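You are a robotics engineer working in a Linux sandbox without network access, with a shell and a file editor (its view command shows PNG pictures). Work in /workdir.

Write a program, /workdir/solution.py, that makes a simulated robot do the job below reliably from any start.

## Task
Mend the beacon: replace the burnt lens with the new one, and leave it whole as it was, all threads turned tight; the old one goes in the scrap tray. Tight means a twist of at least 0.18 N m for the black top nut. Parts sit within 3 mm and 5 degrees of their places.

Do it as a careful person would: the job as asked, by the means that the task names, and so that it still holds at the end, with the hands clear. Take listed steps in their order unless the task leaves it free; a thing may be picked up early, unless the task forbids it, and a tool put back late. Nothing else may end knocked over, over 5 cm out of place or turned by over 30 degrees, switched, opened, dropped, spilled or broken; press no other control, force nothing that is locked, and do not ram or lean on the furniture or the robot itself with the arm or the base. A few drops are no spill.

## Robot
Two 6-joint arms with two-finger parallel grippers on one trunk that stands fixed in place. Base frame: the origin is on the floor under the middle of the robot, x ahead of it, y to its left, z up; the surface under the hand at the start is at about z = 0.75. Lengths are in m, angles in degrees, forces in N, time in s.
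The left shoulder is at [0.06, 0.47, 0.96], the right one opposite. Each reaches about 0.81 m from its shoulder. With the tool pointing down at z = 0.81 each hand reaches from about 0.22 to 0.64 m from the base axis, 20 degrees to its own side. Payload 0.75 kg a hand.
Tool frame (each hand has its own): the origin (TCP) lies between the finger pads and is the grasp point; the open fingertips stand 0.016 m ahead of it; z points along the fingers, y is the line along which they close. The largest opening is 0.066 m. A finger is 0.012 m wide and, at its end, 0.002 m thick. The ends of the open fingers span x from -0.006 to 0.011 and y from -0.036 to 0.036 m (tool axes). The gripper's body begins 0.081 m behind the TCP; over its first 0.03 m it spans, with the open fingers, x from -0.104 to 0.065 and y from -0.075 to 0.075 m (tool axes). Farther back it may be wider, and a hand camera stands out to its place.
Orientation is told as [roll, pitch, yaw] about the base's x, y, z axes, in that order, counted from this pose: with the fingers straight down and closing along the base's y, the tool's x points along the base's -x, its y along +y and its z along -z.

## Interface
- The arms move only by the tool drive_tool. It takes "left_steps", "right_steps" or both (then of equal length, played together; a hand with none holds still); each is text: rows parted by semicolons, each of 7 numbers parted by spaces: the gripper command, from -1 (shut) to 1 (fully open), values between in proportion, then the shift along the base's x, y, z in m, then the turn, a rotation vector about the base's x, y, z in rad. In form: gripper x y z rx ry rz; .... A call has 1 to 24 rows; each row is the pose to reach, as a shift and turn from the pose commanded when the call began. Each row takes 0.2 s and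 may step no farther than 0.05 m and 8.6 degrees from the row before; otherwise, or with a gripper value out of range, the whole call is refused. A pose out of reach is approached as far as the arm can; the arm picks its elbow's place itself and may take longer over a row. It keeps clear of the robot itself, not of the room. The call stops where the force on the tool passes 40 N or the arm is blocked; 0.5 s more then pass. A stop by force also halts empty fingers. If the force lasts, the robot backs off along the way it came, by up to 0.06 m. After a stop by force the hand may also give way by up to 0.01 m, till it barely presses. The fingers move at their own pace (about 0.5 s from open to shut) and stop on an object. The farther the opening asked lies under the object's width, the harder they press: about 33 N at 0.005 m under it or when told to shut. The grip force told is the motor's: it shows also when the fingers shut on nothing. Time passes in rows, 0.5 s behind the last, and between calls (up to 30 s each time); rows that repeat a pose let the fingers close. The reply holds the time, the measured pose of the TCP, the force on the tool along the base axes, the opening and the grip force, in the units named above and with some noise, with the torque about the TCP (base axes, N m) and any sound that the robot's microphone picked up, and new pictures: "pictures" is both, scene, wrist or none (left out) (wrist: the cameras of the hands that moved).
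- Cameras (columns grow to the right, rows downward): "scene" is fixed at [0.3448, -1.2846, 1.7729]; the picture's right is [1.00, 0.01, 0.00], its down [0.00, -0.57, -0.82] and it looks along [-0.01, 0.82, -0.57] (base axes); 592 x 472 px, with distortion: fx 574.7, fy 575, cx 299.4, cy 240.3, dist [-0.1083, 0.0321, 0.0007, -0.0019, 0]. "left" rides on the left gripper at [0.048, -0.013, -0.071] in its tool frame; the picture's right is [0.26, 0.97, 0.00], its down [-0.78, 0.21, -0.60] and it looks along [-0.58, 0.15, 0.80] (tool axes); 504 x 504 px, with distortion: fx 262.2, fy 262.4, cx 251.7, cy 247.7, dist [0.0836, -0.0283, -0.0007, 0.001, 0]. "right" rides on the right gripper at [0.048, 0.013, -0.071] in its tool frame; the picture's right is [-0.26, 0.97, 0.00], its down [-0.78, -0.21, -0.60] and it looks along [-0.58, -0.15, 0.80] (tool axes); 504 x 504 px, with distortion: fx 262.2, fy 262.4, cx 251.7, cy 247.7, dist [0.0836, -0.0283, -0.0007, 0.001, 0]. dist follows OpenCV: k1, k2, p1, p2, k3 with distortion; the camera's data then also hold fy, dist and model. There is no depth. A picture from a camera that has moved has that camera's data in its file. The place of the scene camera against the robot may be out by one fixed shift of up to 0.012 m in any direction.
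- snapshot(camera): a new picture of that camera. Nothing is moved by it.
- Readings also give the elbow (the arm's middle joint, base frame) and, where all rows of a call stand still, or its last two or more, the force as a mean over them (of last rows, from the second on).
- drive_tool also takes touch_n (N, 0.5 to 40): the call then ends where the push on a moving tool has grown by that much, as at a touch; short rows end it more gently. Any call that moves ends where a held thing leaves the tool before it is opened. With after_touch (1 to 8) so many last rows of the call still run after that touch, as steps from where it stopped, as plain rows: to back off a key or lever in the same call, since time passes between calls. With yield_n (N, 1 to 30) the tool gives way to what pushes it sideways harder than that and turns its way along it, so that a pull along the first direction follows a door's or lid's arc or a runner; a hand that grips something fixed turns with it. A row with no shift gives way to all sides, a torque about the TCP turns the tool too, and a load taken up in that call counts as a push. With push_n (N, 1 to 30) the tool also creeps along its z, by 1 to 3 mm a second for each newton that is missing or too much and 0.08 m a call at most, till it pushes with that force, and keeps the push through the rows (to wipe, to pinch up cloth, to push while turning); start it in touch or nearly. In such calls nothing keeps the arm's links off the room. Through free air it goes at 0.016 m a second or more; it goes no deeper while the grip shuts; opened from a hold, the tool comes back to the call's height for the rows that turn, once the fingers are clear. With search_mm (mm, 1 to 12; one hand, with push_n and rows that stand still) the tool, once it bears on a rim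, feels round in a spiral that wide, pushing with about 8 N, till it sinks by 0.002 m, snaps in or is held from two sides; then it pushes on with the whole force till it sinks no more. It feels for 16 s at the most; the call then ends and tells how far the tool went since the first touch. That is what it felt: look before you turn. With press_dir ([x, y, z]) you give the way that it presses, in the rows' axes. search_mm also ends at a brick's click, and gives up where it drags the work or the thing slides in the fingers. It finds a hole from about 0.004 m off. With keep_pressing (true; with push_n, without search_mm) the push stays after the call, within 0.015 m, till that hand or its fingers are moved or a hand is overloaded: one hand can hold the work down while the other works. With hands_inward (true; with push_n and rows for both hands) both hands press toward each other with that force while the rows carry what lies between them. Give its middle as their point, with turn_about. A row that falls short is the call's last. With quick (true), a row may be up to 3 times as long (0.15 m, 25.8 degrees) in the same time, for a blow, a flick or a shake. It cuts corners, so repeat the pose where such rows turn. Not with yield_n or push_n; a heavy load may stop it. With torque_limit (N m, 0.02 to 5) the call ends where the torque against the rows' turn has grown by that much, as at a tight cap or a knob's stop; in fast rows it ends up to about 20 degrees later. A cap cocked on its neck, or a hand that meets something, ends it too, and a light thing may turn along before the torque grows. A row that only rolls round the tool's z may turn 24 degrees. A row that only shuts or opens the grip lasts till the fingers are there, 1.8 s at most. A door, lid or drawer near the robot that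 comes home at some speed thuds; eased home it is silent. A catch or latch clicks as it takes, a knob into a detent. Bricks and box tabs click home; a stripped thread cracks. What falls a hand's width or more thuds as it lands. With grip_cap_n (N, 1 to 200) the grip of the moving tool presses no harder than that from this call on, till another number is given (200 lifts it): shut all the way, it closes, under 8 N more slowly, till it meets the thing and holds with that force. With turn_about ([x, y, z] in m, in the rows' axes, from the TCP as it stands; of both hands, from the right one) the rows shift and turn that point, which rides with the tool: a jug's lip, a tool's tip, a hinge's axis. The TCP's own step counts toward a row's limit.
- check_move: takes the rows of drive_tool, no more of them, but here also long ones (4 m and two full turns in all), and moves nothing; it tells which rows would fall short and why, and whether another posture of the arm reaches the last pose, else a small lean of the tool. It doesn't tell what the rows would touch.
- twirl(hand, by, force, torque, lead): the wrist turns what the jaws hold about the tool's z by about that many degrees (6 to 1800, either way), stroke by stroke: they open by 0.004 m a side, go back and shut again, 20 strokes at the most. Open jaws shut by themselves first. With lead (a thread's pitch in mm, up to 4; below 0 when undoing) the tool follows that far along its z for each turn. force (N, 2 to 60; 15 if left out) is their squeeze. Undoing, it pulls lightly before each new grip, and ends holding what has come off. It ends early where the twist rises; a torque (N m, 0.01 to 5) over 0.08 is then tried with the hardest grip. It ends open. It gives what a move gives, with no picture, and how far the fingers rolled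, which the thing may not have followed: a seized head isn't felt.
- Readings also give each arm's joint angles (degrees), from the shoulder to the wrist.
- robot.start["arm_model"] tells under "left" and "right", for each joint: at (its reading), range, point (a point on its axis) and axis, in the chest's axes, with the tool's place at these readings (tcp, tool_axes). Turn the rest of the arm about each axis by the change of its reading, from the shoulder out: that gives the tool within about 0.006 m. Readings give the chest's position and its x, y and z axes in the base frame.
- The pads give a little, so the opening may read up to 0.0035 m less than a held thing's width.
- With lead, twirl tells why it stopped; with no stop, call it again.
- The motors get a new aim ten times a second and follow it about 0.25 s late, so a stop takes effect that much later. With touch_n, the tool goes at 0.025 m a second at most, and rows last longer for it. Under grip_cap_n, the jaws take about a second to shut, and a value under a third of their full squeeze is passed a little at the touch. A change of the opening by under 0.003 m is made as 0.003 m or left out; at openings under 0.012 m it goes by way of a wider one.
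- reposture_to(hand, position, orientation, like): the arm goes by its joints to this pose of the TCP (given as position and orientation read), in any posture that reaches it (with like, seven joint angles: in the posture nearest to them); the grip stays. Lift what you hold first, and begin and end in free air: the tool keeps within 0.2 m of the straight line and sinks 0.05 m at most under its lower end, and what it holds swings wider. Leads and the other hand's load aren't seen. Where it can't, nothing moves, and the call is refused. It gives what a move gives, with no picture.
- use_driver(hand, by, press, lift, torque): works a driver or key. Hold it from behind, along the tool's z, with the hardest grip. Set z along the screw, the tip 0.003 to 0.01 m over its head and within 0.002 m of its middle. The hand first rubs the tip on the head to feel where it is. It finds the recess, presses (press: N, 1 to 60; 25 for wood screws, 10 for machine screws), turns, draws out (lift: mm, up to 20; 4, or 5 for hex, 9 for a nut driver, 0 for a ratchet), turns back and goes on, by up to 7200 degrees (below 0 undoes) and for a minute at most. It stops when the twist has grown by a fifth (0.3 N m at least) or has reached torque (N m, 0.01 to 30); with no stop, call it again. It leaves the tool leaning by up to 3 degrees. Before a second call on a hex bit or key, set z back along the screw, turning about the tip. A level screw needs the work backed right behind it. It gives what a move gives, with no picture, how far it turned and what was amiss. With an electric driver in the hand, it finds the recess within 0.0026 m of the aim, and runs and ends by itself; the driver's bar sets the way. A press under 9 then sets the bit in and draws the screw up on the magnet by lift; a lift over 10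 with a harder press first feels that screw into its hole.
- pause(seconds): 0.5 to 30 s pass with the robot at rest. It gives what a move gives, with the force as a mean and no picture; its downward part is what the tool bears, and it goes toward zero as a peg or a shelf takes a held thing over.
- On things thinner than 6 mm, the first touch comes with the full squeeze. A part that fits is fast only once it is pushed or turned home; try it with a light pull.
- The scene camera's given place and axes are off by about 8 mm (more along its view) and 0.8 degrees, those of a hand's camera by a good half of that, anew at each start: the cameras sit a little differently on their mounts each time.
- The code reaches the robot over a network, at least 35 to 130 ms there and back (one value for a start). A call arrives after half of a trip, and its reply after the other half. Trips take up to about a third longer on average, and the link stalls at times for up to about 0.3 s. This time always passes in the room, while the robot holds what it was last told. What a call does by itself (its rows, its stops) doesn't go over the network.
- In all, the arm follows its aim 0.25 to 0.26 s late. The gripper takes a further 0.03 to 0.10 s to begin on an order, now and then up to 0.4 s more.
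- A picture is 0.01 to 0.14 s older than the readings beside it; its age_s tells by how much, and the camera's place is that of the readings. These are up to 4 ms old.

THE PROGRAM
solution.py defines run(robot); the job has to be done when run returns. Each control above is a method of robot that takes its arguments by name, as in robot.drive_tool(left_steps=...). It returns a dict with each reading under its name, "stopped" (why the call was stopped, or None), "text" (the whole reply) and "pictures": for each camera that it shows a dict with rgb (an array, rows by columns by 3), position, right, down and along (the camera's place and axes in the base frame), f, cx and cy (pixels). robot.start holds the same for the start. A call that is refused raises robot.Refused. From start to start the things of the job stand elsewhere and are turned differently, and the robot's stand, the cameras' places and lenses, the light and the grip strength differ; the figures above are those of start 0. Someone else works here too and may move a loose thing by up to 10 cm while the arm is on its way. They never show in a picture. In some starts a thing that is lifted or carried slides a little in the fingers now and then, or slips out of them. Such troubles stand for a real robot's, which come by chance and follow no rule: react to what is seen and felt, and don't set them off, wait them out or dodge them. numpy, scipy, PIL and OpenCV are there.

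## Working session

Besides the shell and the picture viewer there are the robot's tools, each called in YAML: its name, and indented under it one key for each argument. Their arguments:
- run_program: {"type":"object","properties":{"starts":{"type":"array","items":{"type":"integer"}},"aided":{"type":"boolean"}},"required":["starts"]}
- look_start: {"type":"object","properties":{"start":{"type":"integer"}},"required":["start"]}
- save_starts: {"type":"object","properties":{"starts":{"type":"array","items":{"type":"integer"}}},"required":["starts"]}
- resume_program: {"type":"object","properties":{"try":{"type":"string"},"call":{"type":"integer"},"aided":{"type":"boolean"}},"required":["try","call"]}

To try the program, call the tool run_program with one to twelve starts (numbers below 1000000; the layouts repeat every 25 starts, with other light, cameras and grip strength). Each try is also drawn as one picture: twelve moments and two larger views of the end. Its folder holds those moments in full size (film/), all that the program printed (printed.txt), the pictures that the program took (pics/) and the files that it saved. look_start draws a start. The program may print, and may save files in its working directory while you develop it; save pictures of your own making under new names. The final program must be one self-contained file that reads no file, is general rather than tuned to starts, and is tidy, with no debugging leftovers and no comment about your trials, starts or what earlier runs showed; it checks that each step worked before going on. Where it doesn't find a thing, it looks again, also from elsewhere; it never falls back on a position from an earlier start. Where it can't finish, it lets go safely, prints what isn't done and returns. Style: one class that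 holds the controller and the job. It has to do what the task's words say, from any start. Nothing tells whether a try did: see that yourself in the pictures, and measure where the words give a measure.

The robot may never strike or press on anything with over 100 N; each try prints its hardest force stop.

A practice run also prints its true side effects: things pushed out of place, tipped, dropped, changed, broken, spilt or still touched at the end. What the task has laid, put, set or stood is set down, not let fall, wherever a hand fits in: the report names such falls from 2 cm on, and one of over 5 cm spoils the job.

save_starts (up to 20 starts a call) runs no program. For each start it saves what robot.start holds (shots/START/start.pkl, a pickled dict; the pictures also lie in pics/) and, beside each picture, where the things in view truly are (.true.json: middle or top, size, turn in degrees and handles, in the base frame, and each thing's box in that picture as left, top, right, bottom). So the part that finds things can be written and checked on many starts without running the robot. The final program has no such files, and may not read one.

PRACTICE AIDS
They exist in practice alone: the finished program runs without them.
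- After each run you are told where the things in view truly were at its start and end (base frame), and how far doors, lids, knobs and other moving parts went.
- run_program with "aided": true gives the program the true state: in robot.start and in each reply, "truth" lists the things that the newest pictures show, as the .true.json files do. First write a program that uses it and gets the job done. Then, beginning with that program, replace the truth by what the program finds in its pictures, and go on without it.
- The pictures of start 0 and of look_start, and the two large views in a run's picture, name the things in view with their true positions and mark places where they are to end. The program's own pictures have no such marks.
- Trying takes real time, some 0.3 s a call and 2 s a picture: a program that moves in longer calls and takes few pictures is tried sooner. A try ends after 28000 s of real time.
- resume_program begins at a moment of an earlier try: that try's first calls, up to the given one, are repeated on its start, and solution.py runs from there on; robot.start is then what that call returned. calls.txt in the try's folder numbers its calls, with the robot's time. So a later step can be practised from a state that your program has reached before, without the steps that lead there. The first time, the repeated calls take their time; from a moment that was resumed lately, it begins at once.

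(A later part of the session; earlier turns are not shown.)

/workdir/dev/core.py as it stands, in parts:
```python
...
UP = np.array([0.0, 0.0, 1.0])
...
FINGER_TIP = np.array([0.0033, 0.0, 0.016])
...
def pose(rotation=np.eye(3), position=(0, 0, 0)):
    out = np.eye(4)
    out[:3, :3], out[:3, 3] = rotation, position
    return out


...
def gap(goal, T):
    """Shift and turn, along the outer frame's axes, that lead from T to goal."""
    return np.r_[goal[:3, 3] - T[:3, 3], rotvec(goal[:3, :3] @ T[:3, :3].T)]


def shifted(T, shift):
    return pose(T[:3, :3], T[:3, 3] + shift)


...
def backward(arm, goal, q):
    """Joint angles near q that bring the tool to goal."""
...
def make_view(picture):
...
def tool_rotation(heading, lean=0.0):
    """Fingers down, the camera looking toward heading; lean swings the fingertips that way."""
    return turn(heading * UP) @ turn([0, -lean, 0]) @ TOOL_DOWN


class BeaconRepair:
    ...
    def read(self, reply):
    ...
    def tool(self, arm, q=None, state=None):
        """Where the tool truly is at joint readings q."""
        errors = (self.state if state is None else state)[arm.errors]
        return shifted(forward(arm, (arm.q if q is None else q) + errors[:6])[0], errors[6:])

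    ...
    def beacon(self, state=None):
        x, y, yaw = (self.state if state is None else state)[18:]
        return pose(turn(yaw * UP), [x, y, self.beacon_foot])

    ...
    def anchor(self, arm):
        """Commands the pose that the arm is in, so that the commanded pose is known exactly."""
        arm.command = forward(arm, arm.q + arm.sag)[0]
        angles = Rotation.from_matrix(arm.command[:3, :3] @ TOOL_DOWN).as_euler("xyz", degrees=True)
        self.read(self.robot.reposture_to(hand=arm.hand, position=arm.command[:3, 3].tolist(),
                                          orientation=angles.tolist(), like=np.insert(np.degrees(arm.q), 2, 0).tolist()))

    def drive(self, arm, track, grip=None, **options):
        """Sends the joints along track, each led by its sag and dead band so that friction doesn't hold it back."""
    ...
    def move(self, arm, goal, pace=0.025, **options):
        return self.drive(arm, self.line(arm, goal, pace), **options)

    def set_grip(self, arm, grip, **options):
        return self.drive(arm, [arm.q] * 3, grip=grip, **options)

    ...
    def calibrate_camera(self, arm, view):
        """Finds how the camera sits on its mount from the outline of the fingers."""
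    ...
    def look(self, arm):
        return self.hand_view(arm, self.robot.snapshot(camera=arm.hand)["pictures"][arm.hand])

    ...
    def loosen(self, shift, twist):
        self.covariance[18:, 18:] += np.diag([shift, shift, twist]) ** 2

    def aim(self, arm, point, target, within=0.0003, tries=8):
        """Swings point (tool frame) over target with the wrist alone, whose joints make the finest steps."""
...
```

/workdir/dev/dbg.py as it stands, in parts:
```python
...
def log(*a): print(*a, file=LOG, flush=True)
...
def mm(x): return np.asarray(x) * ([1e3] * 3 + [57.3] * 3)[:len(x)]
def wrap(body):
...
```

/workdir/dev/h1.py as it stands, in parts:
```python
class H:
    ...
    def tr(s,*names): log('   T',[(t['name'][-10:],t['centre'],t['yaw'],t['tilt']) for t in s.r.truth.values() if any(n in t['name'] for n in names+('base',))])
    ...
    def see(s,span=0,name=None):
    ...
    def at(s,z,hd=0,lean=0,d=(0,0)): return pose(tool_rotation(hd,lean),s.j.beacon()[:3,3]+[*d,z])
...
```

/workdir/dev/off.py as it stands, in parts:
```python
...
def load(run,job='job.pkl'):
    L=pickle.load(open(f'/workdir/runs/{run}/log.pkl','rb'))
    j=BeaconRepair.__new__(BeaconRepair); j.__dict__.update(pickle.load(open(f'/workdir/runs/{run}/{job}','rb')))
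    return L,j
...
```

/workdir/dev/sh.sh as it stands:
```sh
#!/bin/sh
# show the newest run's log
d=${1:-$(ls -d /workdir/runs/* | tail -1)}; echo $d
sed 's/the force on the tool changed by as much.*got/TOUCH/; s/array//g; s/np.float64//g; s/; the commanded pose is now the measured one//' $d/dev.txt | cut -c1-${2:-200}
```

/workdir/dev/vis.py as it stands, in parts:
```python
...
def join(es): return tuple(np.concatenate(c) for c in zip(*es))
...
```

```bash
cd /workdir && dev/sh.sh | grep -v '^right\|^chest'
```

```text
/workdir/runs/017_start2
   #1 pause {'seconds': 0.5} []
first 2 J6 -37.4 tcp [  0.81  -0.31 181.09] w 0.0258 F [-5.00 -0.90  3.90] M [0.1, 0.06, 0.05] g 17.7 nut [0.289, 0.099, 0.923] -76.0 0 base [0.289, 0.099] -65.0
shut 15 J6 147.6 tcp [  0.12  -0.61 180.07] w 0.0255 F [ 1.40 -1.20  0.30] M [0.02, 0.01, 0.0] g 33.1 nut [0.289, 0.099, 0.923] 70.0 0 base [0.289, 0.099] -65.0
  turn 16 J6 -33.9 tcp [ -0.25   0.30 179.89] w 0.0255 F [ 0.60  1.00 -0.10] M [0.0, -0.03, 0.08] g 32.6 nut [0.289, 0.1, 0.923] -109.0 0 base [0.289, 0.1] -65.0
shut 22 J6 147.3 tcp [ -0.09  -0.77 179.62] w 0.0255 F [-2.50  3.90  0.30] M [-0.13, -0.04, 0.06] g 33.2 nut [0.289, 0.099, 0.922] -109.0 0 base [0.289, 0.099] -65.0
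  turn 23 J6 -34.7 tcp [   0.25    0.04  178.99] w 0.0255 F [-1.60  2.10  0.50] M [0.16, 0.0, 0.03] g 33.4 nut [0.289, 0.099, 0.922] 72.0 0 base [0.289, 0.099] -65.0
shut 28 J6 147.4 tcp [  0.01  -1.23 178.43] w 0.0255 F [-0.70  3.20  0.40] M [-0.06, -0.15, -0.02] g 33.4 nut [0.289, 0.099, 0.922] 72.0 0 base [0.289, 0.099] -65.0
  turn 29 J6 -33.8 tcp [   0.03    0.62  177.50] w 0.0255 F [-1.80  3.80  1.90] M [0.03, -0.06, 0.08] g 32.5 nut [0.289, 0.099, 0.921] -106.0 0 base [0.289, 0.099] -65.0
shut 37 J6 147.6 tcp [ -0.00   0.39 178.05] w 0.0255 F [-1.20  2.90 -0.50] M [-0.04, -0.02, -0.02] g 32.9 nut [0.289, 0.099, 0.921] -106.0 0 base [0.289, 0.099] -65.0
  turn 38 J6 -34.2 tcp [  0.12  -0.98 177.36] w 0.0255 F [ 0.10  1.60 -0.20] M [0.12, -0.2, 0.06] g 33.3 nut [0.289, 0.099, 0.921] 74.0 0 base [0.289, 0.099] -65.0
shut 44 J6 147.1 tcp [  0.32  -0.41 179.04] w 0.0255 F [-0.10  0.60  0.40] M [-0.08, -0.03, 0.03] g 32.9 nut [0.289, 0.099, 0.921] 74.0 0 base [0.289, 0.099] -65.0
  turn 45 J6 -34.5 tcp [   0.45    0.26  178.35] w 0.0255 F [-0.70  0.60 -0.40] M [0.15, -0.09, 0.05] g 33.1 nut [0.289, 0.099, 0.92] -105.0 0 base [0.289, 0.099] -65.0
shut 52 J6 147.0 tcp [  0.01  -0.17 182.31] w 0.0255 F [-1.20  2.00  1.30] M [-0.02, 0.18, 0.07] g 33.3 nut [0.289, 0.099, 0.92] -105.0 0 base [0.289, 0.099] -65.0
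  turn 53 J6 -34.8 tcp [  0.07  -0.98 181.87] w 0.0255 F [ 0.40  0.70  0.10] M [-0.1, -0.46, 0.04] g 32.5 nut [0.289, 0.099, 0.92] 74.0 0 base [0.289, 0.099] -65.0
shut 59 J6 147.7 tcp [   0.17    1.02  180.35] w 0.0255 F [-0.30  0.40  3.30] M [0.01, -0.2, -0.02] g 33.0 nut [0.289, 0.099, 0.92] 74.0 0 base [0.289, 0.099] -65.0
  turn 60 J6 -34.3 tcp [ -1.51  -1.13 179.47] w 0.0255 F [-0.60 -0.90  1.30] M [0.05, -0.47, 0.06] g 32.7 nut [0.288, 0.1, 0.919] -106.0 0 base [0.287, 0.1] -66.0
shut 67 J6 147.0 tcp [ -1.60  -1.14 177.51] w 0.0255 F [-2.70  0.20  0.90] M [-0.07, -0.51, 0.0] g 33.4 nut [0.288, 0.1, 0.919] -105.0 0 base [0.288, 0.1] -67.0
  turn 68 J6 -34.5 tcp [ -1.36   2.01 176.71] w 0.0255 F [-0.70  1.20  1.70] M [0.13, -0.03, 0.05] g 32.3 nut [0.287, 0.1, 0.919] 75.0 0 base [0.287, 0.1] -66.0
shut 75 J6 147.4 tcp [ -1.90  -0.49 176.31] w 0.0255 F [-2.80  2.50  3.10] M [-0.11, -0.37, 0.04] g 33.3 nut [0.288, 0.1, 0.919] 75.0 0 base [0.288, 0.1] -66.0
  turn 76 J6 -34.3 tcp [ -0.18   0.09 176.06] w 0.0255 F [ 0.40  0.40 -0.90] M [-0.13, -0.05, 0.09] g 33.5 nut [0.289, 0.099, 0.918] -104.0 0 base [0.289, 0.099] -68.0
shut 84 J6 147.5 tcp [  0.05  -0.44 174.10] w 0.0255 F [-0.70 -0.70  3.80] M [0.04, 0.1, -0.04] g 32.6 nut [0.289, 0.099, 0.918] -104.0 0 base [0.289, 0.099] -68.0
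  turn 85 J6 -34.6 tcp [ -0.01  -0.37 173.59] w 0.0255 F [-0.50  0.40  1.00] M [0.11, -0.06, 0.08] g 33.0 nut [0.289, 0.099, 0.918] 76.0 0 base [0.289, 0.099] -68.0
shut 91 J6 147.0 tcp [   0.04    0.03  175.21] w 0.0255 F [ 0.90 -0.70  1.10] M [0.0, 0.11, -0.04] g 33.0 nut [0.289, 0.099, 0.918] 76.0 0 base [0.289, 0.099] -68.0
  step 92 J6 118.0 tcp [   0.31    0.01  175.10] w 0.0255 F [ 1.90 -1.40  7.00] M [0.32, 0.33, 0.07] g 32.9 nut [0.289, 0.099, 0.918] 46.0 0 base [0.289, 0.099] -68.0
  step 93 J6 87.6 tcp [  0.19  -0.14 175.08] w 0.0255 F [ 2.10 -2.60  4.20] M [0.27, -0.07, 0.04] g 33.3 nut [0.289, 0.099, 0.918] 16.0 0 base [0.289, 0.099] -68.0
  step 94 J6 57.1 tcp [  0.32  -0.31 174.88] w 0.0255 F [ 1.60 -1.00  6.30] M [0.39, 0.06, 0.01] g 33.0 nut [0.289, 0.099, 0.918] -14.0 0 base [0.289, 0.099] -68.0
  step 95 J6 26.1 tcp [  0.28  -0.27 174.75] w 0.0255 F [ 1.50 -2.00  3.60] M [0.4, -0.33, 0.02] g 32.4 nut [0.289, 0.099, 0.918] -45.0 0 base [0.289, 0.099] -68.0
  step 96 J6 -4.8 tcp [  0.17  -0.23 174.68] w 0.0255 F [ 1.20 -1.50  0.70] M [0.13, -0.18, 0.08] g 33.1 nut [0.289, 0.099, 0.918] -75.0 0 base [0.289, 0.099] -68.0
  step 97 J6 -35.6 tcp [ -0.12   0.27 174.74] w 0.0255 F [ 1.20 -1.00  0.70] M [0.13, -0.13, 0.03] g 33.5 nut [0.289, 0.1, 0.918] -105.0 0 base [0.289, 0.1] -68.0
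shut 104 J6 146.9 tcp [ -0.06   0.33 174.12] w 0.0255 F [ 1.20  0.90  5.70] M [0.08, 0.14, -0.02] g 33.4 nut [0.289, 0.099, 0.917] -105.0 0 base [0.289, 0.099] -68.0
  step 105 J6 117.8 tcp [   0.22    0.21  173.96] w 0.0255 F [-0.60  1.70  8.00] M [0.28, 0.16, 0.07] g 32.8 nut [0.289, 0.099, 0.917] -134.0 0 base [0.289, 0.099] -68.0
  step 106 J6 87.3 tcp [   0.36    0.07  173.76] w 0.0255 F [ 0.00  1.10  5.70] M [0.22, 0.02, 0.04] g 32.8 nut [0.289, 0.099, 0.917] -165.0 0 base [0.289, 0.099] -68.0
  step 107 J6 57.2 tcp [  0.61  -0.19 173.66] w 0.0255 F [ 1.50  0.20  7.20] M [0.44, -0.01, 0.05] g 33.1 nut [0.289, 0.099, 0.917] 165.0 0 base [0.289, 0.099] -68.0
  step 108 J6 26.4 tcp [  0.58  -0.36 173.52] w 0.0255 F [ 0.30  0.60  6.40] M [0.5, -0.21, 0.04] g 33.5 nut [0.289, 0.099, 0.917] 135.0 0 base [0.289, 0.099] -68.0
  step 109 J6 -4.7 tcp [  0.44  -0.57 173.52] w 0.0255 F [ 0.20  0.10  2.80] M [0.15, 0.04, 0.06] g 33.2 nut [0.289, 0.099, 0.917] 105.0 0 base [0.289, 0.099] -68.0
  step 110 J6 -35.3 tcp [  0.15  -0.54 173.42] w 0.0255 F [ 0.20  0.40 -0.60] M [-0.13, -0.42, 0.1] g 33.5 nut [0.289, 0.099, 0.917] 75.0 0 base [0.289, 0.099] -68.0
shut 118 J6 146.8 tcp [  0.02  -0.50 172.55] w 0.0255 F [-2.20  4.10  1.50] M [-0.02, 0.0, 0.02] g 33.1 nut [0.289, 0.099, 0.917] 75.0 0 base [0.289, 0.099] -68.0
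  step 119 J6 117.7 tcp [  0.18  -0.61 172.57] w 0.0255 F [-2.70  3.90  7.30] M [0.3, 0.19, 0.17] g 32.8 nut [0.289, 0.099, 0.917] 46.0 0 base [0.289, 0.099] -68.0
  step 120 J6 87.9 tcp [  0.14  -0.41 172.43] w 0.0255 F [-1.70  3.00  7.20] M [0.41, 0.21, 0.42] g 32.5 nut [0.289, 0.099, 0.917] 16.0 0 base [0.289, 0.099] -68.0
calls 121
```

```bash
cd /workdir && python - <<'E'
import pickle
L=pickle.load(open('runs/017_start2/log.pkl','rb'))
for i in range(1,9):
    n,k,o=L[i]
    print(i,n,len(k.get('left_steps','').split(';')),k.get('left_steps','').split(';')[-1],o.get('t'),o.get('left_position'),o.get('left_orientation'),o.get('left_width'),o.get('left_finger_force'),[(t['centre'],t['yaw'],t['tilt']) for t in o.get('truth',[]) if 'nut' in t['name']])
E
cat > dev/e11.py <<'E'
RESUME='/workdir/runs/017_start2/job.pkl'
def body(r,j):
    h=H(r,j); a=h.a
    def roll(deg,step=8,**k):
        n=int(np.ceil(abs(deg)/step)); return j.drive(a,[a.q+np.r_[0,0,0,0,0,np.radians(deg)*(i+1)/n] for i in range(n)],**k)
    def rep(m,o):
        t={t['name']:t for t in r.truth.values()}; n=t['black top nut']; b=t['beacon base']
        log(m,r.n,'J6 %.1f'%np.degrees(a.q[5]),'z %.1f'%mm(j.tool(a)[:3,3]-j.beacon()[:3,3])[2],'w',a.width,'F',a.force,'M',o['left_torque'][2],'lag %.2f'%np.degrees(backward(a,a.command,a.q)-a.q)[5],'nut',n['yaw'],'base',b['yaw'],o.get('heard',''))
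    C=np.array([0,0,.006])
    def regrip(hd):
        j.set_grip(a,.2); j.move(a,h.at(.20,hd)); j.move(a,h.at(.181,hd),pace=.005); j.aim(a,C,j.beacon()[:3,3],.0005); rep('shut',j.set_grip(a,-1,grip_cap_n=200))
    j.move(a,shifted(j.tool(a),.03*UP)); j.loosen(.002,.05); j.stack=['green','burnt','red','sounder','nut']; h.see()
    regrip(-.3)
    for k in range(5): rep('undo',roll(4))
    for k in range(5): rep('undo',roll(16))
    rep('do',roll(-40))
    for k in range(14): rep('do',roll(-10,step=4))
    regrip(1.5)
    for k in range(6): rep('do',roll(-20,step=4))
    j.set_grip(a,1)
run=wrap(body)
E
cat dev/core.py dev/dbg.py dev/h1.py dev/e11.py > solution.py
```

```text
1 pause 1  301.7 [0.2901, 0.104, 0.9365] [-4.1, 5.1, -0.1] 0.0258 17.9 [([0.289, 0.099, 0.923], 13.0, 0)]
2 drive_tool 11 -1.000000 -0.000033 -0.000135 0.000011 -0.157576 -0.089067 -1.532499 304.5 [0.2895, 0.103, 0.9366] [-7.5, -4.5, -88.2] 0.0258 17.7 [([0.289, 0.099, 0.923], -76.0, 0)]
3 drive_tool 3 0.200000 -0.000000 0.000000 -0.000000 0.000000 -0.000001 0.000000 305.9 [0.296, 0.1085, 0.933] [-7.8, -3.8, -87.5] 0.0398 0.6 [([0.289, 0.099, 0.923], -78.0, 0)]
4 drive_tool 1 0.200000 0.002001 -0.003090 0.008258 -0.009159 -0.005757 -0.001170 306.7 [0.2962, 0.1094, 0.9346] [-7.9, -3.5, -87.6] 0.04 0.7 [([0.289, 0.099, 0.923], -78.0, 0)]
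5 drive_tool 23 0.200000 -0.000110 0.000169 -0.000001 -0.298597 -0.206452 -3.073997 311.9 [0.3002, 0.1128, 0.9397] [6.1, 0.2, 94.4] 0.04 1.7 [([0.293, 0.092, 0.925], 9.0, 3)]
6 drive_tool 2 0.200000 -0.015592 -0.009476 -0.000302 -0.011536 -0.046821 -0.053184 313.0 [0.2894, 0.0988, 0.934] [3.5, 1.2, 92.0] 0.0398 0.0 [([0.289, 0.099, 0.923], 68.0, 0)]
7 drive_tool 1 0.200000 -0.000849 0.004698 -0.000244 0.023342 0.003975 -0.004569 313.8 [0.2891, 0.1037, 0.934] [3.5, -0.1, 91.7] 0.0398 0.0 [([0.289, 0.099, 0.923], 68.0, 0)]
8 drive_tool 1 0.200000 -0.000938 0.000113 0.000051 0.000618 0.004750 0.000911 314.6 [0.2877, 0.1035, 0.9341] [3.8, 0.0, 91.8] 0.0398 0.1 [([0.289, 0.099, 0.923], 68.0, 0)]
```

resume_program:
  try: "017_start2"
  call: 254
  aided: true

```text
start 2: the program ran to its end; ended at 605 s after 53 calls; force stops 0; side effects: none; picture: runs/018_start2/film.png
truly, at the start (base frame, m): beacon base middle [0.29, 0.099, 0.833], turned -65.0 degrees; green lens middle [0.29, 0.099, 0.802], turned -65.0 degrees; new lens middle [0.272, 0.286, 0.766], turned -74.0 degrees; red lens middle [0.29, 0.099, 0.866], turned -65.0 degrees; white sounder middle [0.29, 0.099, 0.894], turned -65.0 degrees; black top nut middle [0.29, 0.099, 0.917], turned -65.0 degrees; burnt lens middle [0.29, 0.099, 0.834], turned -65.0 degrees; col scrap top [0.257, -0.097, 0.754], turned -90.0 degrees; scrap tray middle [0.257, -0.097, 0.764], turned -90.0 degrees; hard drive middle [0.492, -0.035, 0.76], turned -89.0 degrees; hard drive middle [0.493, -0.166, 0.76], turned -91.0 degrees; patch lead middle [0.503, 0.159, 0.753]; right patch plug middle [0.568, 0.06, 0.757], turned -90.0 degrees; steel parts dish middle [0.49, 0.335, 0.771], turned -90.0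 degrees
truly, at the end (base frame, m): beacon base middle [0.289, 0.101, 0.833], turned -76.0 degrees; green lens middle [0.289, 0.102, 0.802], turned -76.0 degrees; new lens middle [0.272, 0.286, 0.766], turned -74.0 degrees; red lens middle [0.289, 0.101, 0.866], turned -76.0 degrees; white sounder middle [0.289, 0.101, 0.894], turned -76.0 degrees; black top nut middle [0.289, 0.101, 0.917], turned -16.0 degrees; burnt lens middle [0.289, 0.102, 0.834], turned -76.0 degrees; col scrap top [0.257, -0.097, 0.754], turned -90.0 degrees; scrap tray middle [0.257, -0.097, 0.764], turned -90.0 degrees; patch lead middle [0.503, 0.159, 0.753]; hard drive middle [0.492, -0.035, 0.76], turned -89.0 degrees; right patch plug middle [0.568, 0.06, 0.757], turned -90.0 degrees; case screw middle [0.472, 0.323, 0.768], turned 10.0 degrees; left patch plug middle [0.568, 0.16, 0.757], turned -90.0 degrees; hard drive middle [0.492, -0.295, 0.76], turned -89.0 degrees; case screw middle [0.51, 0.317, 0.768], turned 125.0 degrees
```

```bash
cd /workdir && dev/sh.sh | grep -v '^right\|^chest'
```

```text
/workdir/runs/018_start2
   #1 pause {'seconds': 0.5} []
   3  score 0.89 [ 0.16  0.13  1.65  0.28 -0.09 -0.05] 
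shut 10 J6 39.1 z 177.4 w 0.026 F [ 0.50 -1.30  5.00] M -0.08 lag 2.09 nut 16.0 base -68.0 
undo 11 J6 42.8 z 177.4 w 0.026 F [-0.20  1.70  2.20] M -0.31 lag 2.58 nut 20.0 base -68.0 
undo 12 J6 46.8 z 177.4 w 0.026 F [-2.00  1.40  1.30] M -0.27 lag 2.61 nut 24.0 base -68.0 
undo 13 J6 50.7 z 177.4 w 0.026 F [-0.70  1.40  1.70] M -0.28 lag 2.66 nut 28.0 base -68.0 
undo 14 J6 55.0 z 177.4 w 0.026 F [-1.30  1.10 -0.30] M -0.14 lag 2.42 nut 32.0 base -68.0 
undo 15 J6 59.5 z 177.4 w 0.026 F [-1.40  1.20  0.50] M -0.19 lag 1.96 nut 36.0 base -68.0 
undo 16 J6 75.8 z 177.5 w 0.026 F [ 0.20  0.60 -0.10] M -0.08 lag 1.78 nut 52.0 base -68.0 
undo 17 J6 91.7 z 177.5 w 0.0258 F [-1.60  2.30 -0.50] M -0.07 lag 1.98 nut 68.0 base -68.0 
undo 18 J6 108.3 z 177.6 w 0.0258 F [-1.40  0.30 -0.30] M -0.05 lag 1.38 nut 85.0 base -68.0 
undo 19 J6 124.3 z 177.6 w 0.0258 F [-0.60 -0.30  0.20] M -0.07 lag 1.54 nut 101.0 base -68.0 
undo 20 J6 140.0 z 177.6 w 0.0258 F [-1.20  0.80 -0.10] M -0.08 lag 1.87 nut 116.0 base -68.0 
do 21 J6 101.4 z 177.5 w 0.0258 F [-1.70 -0.20  5.50] M 0.07 lag 0.06 nut 78.0 base -68.0 
do 22 J6 91.0 z 177.4 w 0.0258 F [-0.90  0.80  6.40] M 0.12 lag 0.48 nut 67.0 base -68.0 
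do 23 J6 80.8 z 177.4 w 0.0258 F [-0.10 -0.10  6.70] M 0.08 lag 0.57 nut 57.0 base -68.0 
do 24 J6 70.5 z 177.4 w 0.0258 F [-0.90  2.10  5.40] M 0.19 lag 0.75 nut 47.0 base -68.0 
do 25 J6 60.5 z 177.3 w 0.0258 F [-0.70 -0.10  6.90] M 0.19 lag 0.74 nut 38.0 base -68.0 
do 26 J6 50.2 z 177.3 w 0.0258 F [ 0.70 -1.70  4.70] M 0.31 lag 1.03 nut 28.0 base -68.0 
do 27 J6 40.3 z 177.2 w 0.0258 F [-1.70  0.30  2.70] M 0.35 lag 0.84 nut 19.0 base -68.0 
do 28 J6 29.7 z 177.1 w 0.0255 F [-0.20 -0.70  1.60] M 0.42 lag 1.46 nut 15.0 base -68.0 
do 29 J6 19.9 z 176.9 w 0.0255 F [-1.10 -1.40  3.90] M 0.51 lag 1.00 nut 8.0 base -68.0 
do 30 J6 9.7 z 176.8 w 0.0255 F [-0.20  0.50  0.50] M 0.55 lag 1.26 nut 0.0 base -69.0 
do 31 J6 -0.2 z 176.7 w 0.0258 F [-1.10 -0.20  3.70] M 0.69 lag 1.05 nut -8.0 base -71.0 
do 32 J6 -10.5 z 176.7 w 0.0258 F [ 0.60 -0.40  3.70] M 0.58 lag 1.40 nut -13.0 base -74.0 
do 33 J6 -21.1 z 176.7 w 0.026 F [-2.50  0.70 -0.60] M 0.5 lag 1.91 nut -14.0 base -75.0 
do 34 J6 -31.5 z 176.6 w 0.0255 F [-0.10  0.40  0.70] M 0.4 lag 2.11 nut -14.0 base -75.0 
do 35 J6 -41.3 z 176.5 w 0.0258 F [-3.00 -0.40  0.80] M 0.46 lag 1.81 nut -16.0 base -76.0 
shut 46 J6 -172.7 z 178.3 w 0.0258 F [-0.50 -0.10  4.70] M -0.09 lag 1.81 nut -16.0 base -76.0 
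do 47 J6 -172.8 z 178.3 w 0.0258 F [-1.00  0.10  2.60] M 0.21 lag 1.47 nut -16.0 base -76.0 
do 48 J6 -172.9 z 178.3 w 0.0258 F [-0.10 -1.40  0.60] M 0.21 lag 1.39 nut -16.0 base -76.0 
do 49 J6 -173.0 z 178.3 w 0.0258 F [ 0.40 -2.00  2.90] M 0.13 lag 1.41 nut -16.0 base -76.0 
do 50 J6 -173.1 z 178.3 w 0.0258 F [-0.10 -1.50  1.90] M 0.07 lag 1.95 nut -16.0 base -76.0 
do 51 J6 -173.0 z 178.3 w 0.0258 F [-0.50 -0.10  1.60] M -0.08 lag 1.96 nut -16.0 base -76.0 
do 52 J6 -173.0 z 178.3 w 0.0258 F [-0.40  0.60  0.80] M -0.08 lag 1.96 nut -16.0 base -76.0 
calls 53
```

```bash
cd /workdir
cat > dev/e12.py <<'E'
def body(r,j):
    h=H(r,j); a=h.a
    for hd,b in j.arms.items(): j.calibrate_camera(b,make_view(r.start['pictures'][hd])); j.anchor(b)
    T={t['name']:t for t in r.start['truth']}; b=T['beacon base']; j.state[18:]=[*b['centre'][:2],np.radians(b['yaw'])]; j.beacon_foot=b['centre'][2]-.083
    j.move(j.arms['right'],pose(tool_rotation(0),[.25,-.38,1.08]))
    j.move(a,h.at(.27,-.5,.2)); h.see(40); j.move(a,h.at(.24,-.9,d=(.0,.03))); h.see(10); j.move(a,h.at(.21,.5,.1)); h.see(10)
    if j.beacon_foot>.76:
        def chk(*Ts):
            return r.r.check_move(left_steps=';'.join(' '.join('%.5f'%v for v in (1,*gap(T,a.command))) for T in Ts))['text']
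        log(chk(a.command))
        for y in (.15,):
          for hd in (0,1.57,-2.9):
            for z in (.78,.84):
                log(y,hd,z,chk(pose(tool_rotation(hd),[.36,y,1.0]),*[pose(tool_rotation(hd),[x,y,z]) for x in np.arange(.36,.17,-.02)])[:420])
        def rep(m,o): log(m,r.n,'tcp',mm(j.tool(a)[:3,3]-j.beacon()[:3,3]),'w',a.width,'F',a.force,np.degrees(a.sag)); h.tr('new')
        j.move(a,h.at(.20,-.8)); h.see(); j.move(a,h.at(.150,-.8),pace=.01); j.aim(a,FINGER_TIP,j.beacon()[:3,3],.0007); rep('shut',j.set_grip(a,-1))
        T0=j.tool(a)
        for i in range(3): rep('lift',j.move(a,shifted(T0,.012*UP),pace=.005))
        rep('pause',j.read(r.pause(seconds=1))); j.look(a)
        rep('aside',j.move(a,shifted(T0,[0,.12,.012]),pace=.01)); j.look(a)
        rep('down',j.move(a,shifted(T0,[0,.12,-.045]),pace=.004,touch_n=6)); j.anchor(a); rep('anchor',0)
        rep('open',j.set_grip(a,1)); j.move(a,shifted(j.tool(a),.1*UP)); r.snapshot(camera='scene')
    else:
        p=np.array(T['new lens']['centre'])
        for hd,ln in ((-1.2,0),(-1.2,.7)):
            R=tool_rotation(hd,ln); j.move(a,pose(R,p+[0,0,.22]-R[:,2]*.05)); j.move(a,pose(R,p-R[:,2]*.07+[0,0,.03])); j.look(a)
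run=wrap(body)
E
cat dev/core.py dev/dbg.py dev/h1.py dev/e12.py > solution.py
```

```text
(no output)
```

run_program:
  starts: [1,19]
  aided: true

```text
start 1: the program ran to its end; ended at 46 s after 36 calls; force stops 0; side effects: none; picture: runs/019_start1/film.png
truly, at the start (base frame, m): beacon base middle [0.357, 0.035, 0.863], turned -69.0 degrees; green lens middle [0.357, 0.035, 0.832], turned -69.0 degrees; new lens middle [0.357, 0.044, 0.766], turned -68.0 degrees; red lens middle [0.357, 0.035, 0.896], turned -69.0 degrees; white sounder middle [0.357, 0.035, 0.924], turned -69.0 degrees; black top nut middle [0.357, 0.035, 0.947], turned -69.0 degrees; burnt lens middle [0.357, 0.035, 0.864], turned -69.0 degrees; col scrap top [0.354, -0.247, 0.754], turned -80.0 degrees; scrap tray middle [0.354, -0.247, 0.764], turned -80.0 degrees; case screw middle [0.572, 0.123, 0.768], turned 10.0 degrees; steel parts dish middle [0.59, 0.135, 0.771], turned -90.0 degrees; case screw middle [0.6, 0.155, 0.768], turned -70.0 degrees; case screw middle [0.61, 0.117, 0.768], turned 125.0 degrees; hard drive middle [0.592, -0.235, 0.76], turned -89.0 degrees; patch lead middle [0.602, -0.041, 0.753]; hard drive middle [0.593, -0.366, 0.76], turned -91.0 degrees
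truly, at the end (base frame, m): beacon base middle [0.348, 0.157, 0.844], turned -70.0 degrees; green lens middle [0.351, 0.149, 0.815], turned -70.0 degrees; new lens middle [0.362, 0.058, 0.766], turned -78.0 degrees; red lens middle [0.344, 0.167, 0.876], turned -70.0 degrees; white sounder middle [0.342, 0.174, 0.902], turned -70.0 degrees; black top nut middle [0.339, 0.18, 0.924], turned -70.0 degrees; burnt lens middle [0.348, 0.158, 0.845], turned -70.0 degrees; col scrap top [0.354, -0.247, 0.754], turned -80.0 degrees; case screw middle [0.572, 0.123, 0.768], turned 10.0 degrees; scrap tray middle [0.354, -0.247, 0.764], turned -80.0 degrees; steel parts dish middle [0.59, 0.135, 0.771], turned -90.0 degrees; case screw middle [0.6, 0.155, 0.768], turned -70.0 degrees; case screw middle [0.61, 0.117, 0.768], turned 125.0 degrees; patch lead middle [0.602, -0.041, 0.753]

start 19: the program ran to its end; ended at 44 s after 19 calls; force stops 0; side effects: none; picture: runs/019_start19/film.png
truly, at the start (base frame, m): beacon base middle [0.407, 0.132, 0.833], turned -98.0 degrees; green lens middle [0.406, 0.133, 0.802], turned -101.0 degrees; new lens middle [0.307, 0.034, 0.766], turned -152.0 degrees; red lens middle [0.406, 0.133, 0.866], turned -101.0 degrees; white sounder middle [0.406, 0.133, 0.894], turned -101.0 degrees; black top nut middle [0.407, 0.132, 0.917], turned -95.0 degrees; burnt lens middle [0.406, 0.133, 0.834], turned -101.0 degrees; col scrap top [0.419, -0.108, 0.754], turned 174.0 degrees; scrap tray middle [0.419, -0.108, 0.764], turned 174.0 degrees; patch lead middle [0.602, 0.009, 0.753]; hard drive middle [0.592, -0.185, 0.76], turned -88.0 degrees; right patch plug middle [0.668, -0.09, 0.757], turned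 -90.0 degrees; left patch plug middle [0.668, 0.01, 0.757], turned -90.0 degrees; steel parts dish middle [0.59, 0.185, 0.771], turned -90.0 degrees; hard drive middle [0.593, -0.316, 0.76], turned -91.0 degrees
truly, at the end (base frame, m): beacon base middle [0.407, 0.132, 0.833], turned -98.0 degrees; green lens middle [0.406, 0.133, 0.802], turned -101.0 degrees; new lens middle [0.307, 0.034, 0.766], turned -152.0 degrees; red lens middle [0.406, 0.133, 0.866], turned -101.0 degrees; white sounder middle [0.406, 0.133, 0.894], turned -101.0 degrees; black top nut middle [0.407, 0.132, 0.917], turned -95.0 degrees; burnt lens middle [0.406, 0.133, 0.834], turned -101.0 degrees; col scrap top [0.419, -0.108, 0.754], turned 174.0 degrees; scrap tray middle [0.419, -0.108, 0.764], turned 174.0 degrees; steel parts dish middle [0.59, 0.185, 0.771], turned -90.0 degrees; patch lead middle [0.602, 0.009, 0.753]; left patch plug middle [0.668, 0.01, 0.757], turned -90.0 degrees; hard drive middle [0.592, -0.185, 0.76], turned -88.0 degrees; right patch plug middle [0.668, -0.09, 0.757], turned -90.0 degrees
```

```bash
cd /workdir && dev/sh.sh runs/019_start1 460 | grep -v '^right\|^chest\|reposture'; dev/sh.sh runs/019_start19| grep -v reposture; ls runs/019_start19/pics runs/019_start1/pics | grep png | tr '\n' ' '
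```

```text
runs/019_start1
   5  score 0.87 [-0.00  0.00  0.00  0.00  0.00 -0.00] 
   7  score 0.89 [ 0.01 -0.02  0.09 -0.01  0.01  0.01] 
   10  score 0.95 [ 0.23 -0.07 -0.40 -0.08 -0.06 -0.33] 
every row is in reach
0.15 0 0.78 left hand would fall short: row 10, 11 (row 10: the arm would meet the robot's body; short by 0.005 m and 0.0 degrees; no clear posture reaches the last pose from here)
0.15 0 0.84 left hand would fall short: row 11 (row 11: the arm would meet the robot's body; short by 0.007 m and 0.0 degrees; no clear posture reaches the last pose from here)
0.15 1.57 0.78 left hand would fall short: row 9, 10, 11 (row 9: the arm would meet the robot's body; short by 0.016 m and 0.0 degrees; no clear posture reaches the last pose from here)
0.15 1.57 0.84 left hand would fall short: row 10, 11 (row 10: the arm would meet the robot's body; short by 0.015 m and 0.0 degrees; no clear posture reaches the last pose from here; it does with the tool turned by [0.0, 30.0, 0.0] degrees about the base axes)
0.15 -2.9 0.78 left hand would fall short: row 1, 2, 3, 4, 5, 6, 7, 8, 9, 10, 11 (row 1: joint 6 at its end (1 is at the shoulder); short by 0.048 m and 71.0 degrees; no clear posture reaches the last pose from here)
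0.15 -2.9 0.84 left hand would fall short: row 1, 2, 3, 4, 5, 6, 7, 8, 9, 10, 11 (row 1: joint 6 at its end (1 is at the shoulder); short by 0.048 m and 71.0 degrees; no clear posture reaches the last pose from here)
   12  score 0.87 [-0.08  0.22 -0.01  0.02 -0.04  0.07] 
shut 17 tcp [  1.86  -2.41 150.74] w 0.0484 F [ 0.50  1.70  2.00] [-0.07 -1.11 -0.92 -0.03 -0.11  0.00]
   T [('eacon base', [0.357, 0.035, 0.863], -69.0, 0), ('new lens', [0.358, 0.044, 0.766], -69.0, 0)]
lift 18 tcp [  0.73  -0.17 156.26] w 0.0484 F [ -2.50   3.80 -15.20] [-0.07 -1.26 -1.24 -0.03 -0.18  0.00]
   T [('eacon base', [0.356, 0.038, 0.868], -69.0, 1), ('new lens', [0.357, 0.045, 0.766], -69.0, 0)]
lift 19 tcp [  2.16  -3.20 160.54] w 0.0484 F [ -1.60   3.90 -14.90] [-0.07 -1.69 -1.11 -0.06 -0.21  0.00]
   T [('eacon base', [0.358, 0.034, 0.873], -69.0, 0), ('new lens', [0.357, 0.045, 0.766], -69.0, 0)]
lift 20 tcp [  2.08  -2.03 155.56] w 0.0484 F [  3.10  -3.90 -13.10] [-0.07 -2.11 -1.56  0.05  0.21  0.03]
   T [('eacon base', [0.358, 0.035, 0.868], -69.0, 0), ('new lens', [0.357, 0.045, 0.766], -69.0, 0)]
   #21 pause {'seconds': 1} []
pause 21 tcp [  1.94  -1.89 155.44] w 0.0484 F [  2.40  -3.20 -13.70] [-0.07 -2.11 -1.56  0.05  0.21  0.03]
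   T [('eacon base', [0.358, 0.035, 0.867], -69.0, 0), ('new lens', [0.357, 0.045, 0.766], -69.0, 0)]
aside 23 tcp [   3.02  117.56  157.64] w 0.0484 F [  3.30  -4.40 -13.70] [ 0.10 -3.00 -1.38 -0.13  0.13  0.18]
   T [('eacon base', [0.359, 0.154, 0.87], -69.0, 0), ('new lens', [0.362, 0.081, 0.766], -80.0, 0)]
   #25 drive_tool {'touch_n': 6} ["stopped in row 8 (left hand): TOUCH"]
down 25 tcp [   2.20  118.66  151.43] w 0.0484 F [-0.90  2.60 -3.00] [ 0.10 -3.00 -1.38 -0.13  0.13  0.18]
   T [('eacon base', [0.358, 0.155, 0.864], -68.0, 1), ('new lens', [0.362, 0.081, 0.766], -80.0, 0)]
anchor 26 tcp [   2.20  118.67  151.62] w 0.0484 F [  2.10  -2.10 -12.50] [ 0.10 -3.00 -1.38 -0.13  0.13  0.18]
   T [('eacon base', [0.358, 0.155, 0.864], -68.0, 1), ('new lens', [0.362, 0.081, 0.766], -80.0, 0)]
open 27 tcp [   4.69  118.44  164.18] w 0.0659 F [-0.30  0.10 -1.10] [ 0.10 -2.38 -1.38 -0.10  0.13  0.18]
   T [('eacon base', [0.348, 0.157, 0.844], -70.0, 17), ('new lens', [0.362, 0.058, 0.766], -78.0, 0)]
calls 29
runs/019_start19
   6  score 0.92 [-0.00  0.00  0.00  0.00  0.00  0.00] 
   8  score 0.89 [-0.14 -0.16  0.23  0.15 -0.00  0.02] 
   11  score 0.83 [ 0.49 -0.10 -0.02 -0.13 -0.14  0.08] 
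calls 19
000_left.png 000_right.png 000_scene.png 006_left.png 009_left.png 013_left.png 023_left.png 035_left.png 037_left.png 043_scene.png 000_left.png 000_right.png 000_scene.png 007_left.png 010_left.png 014_left.png 019_left.png 025_left.png 
```

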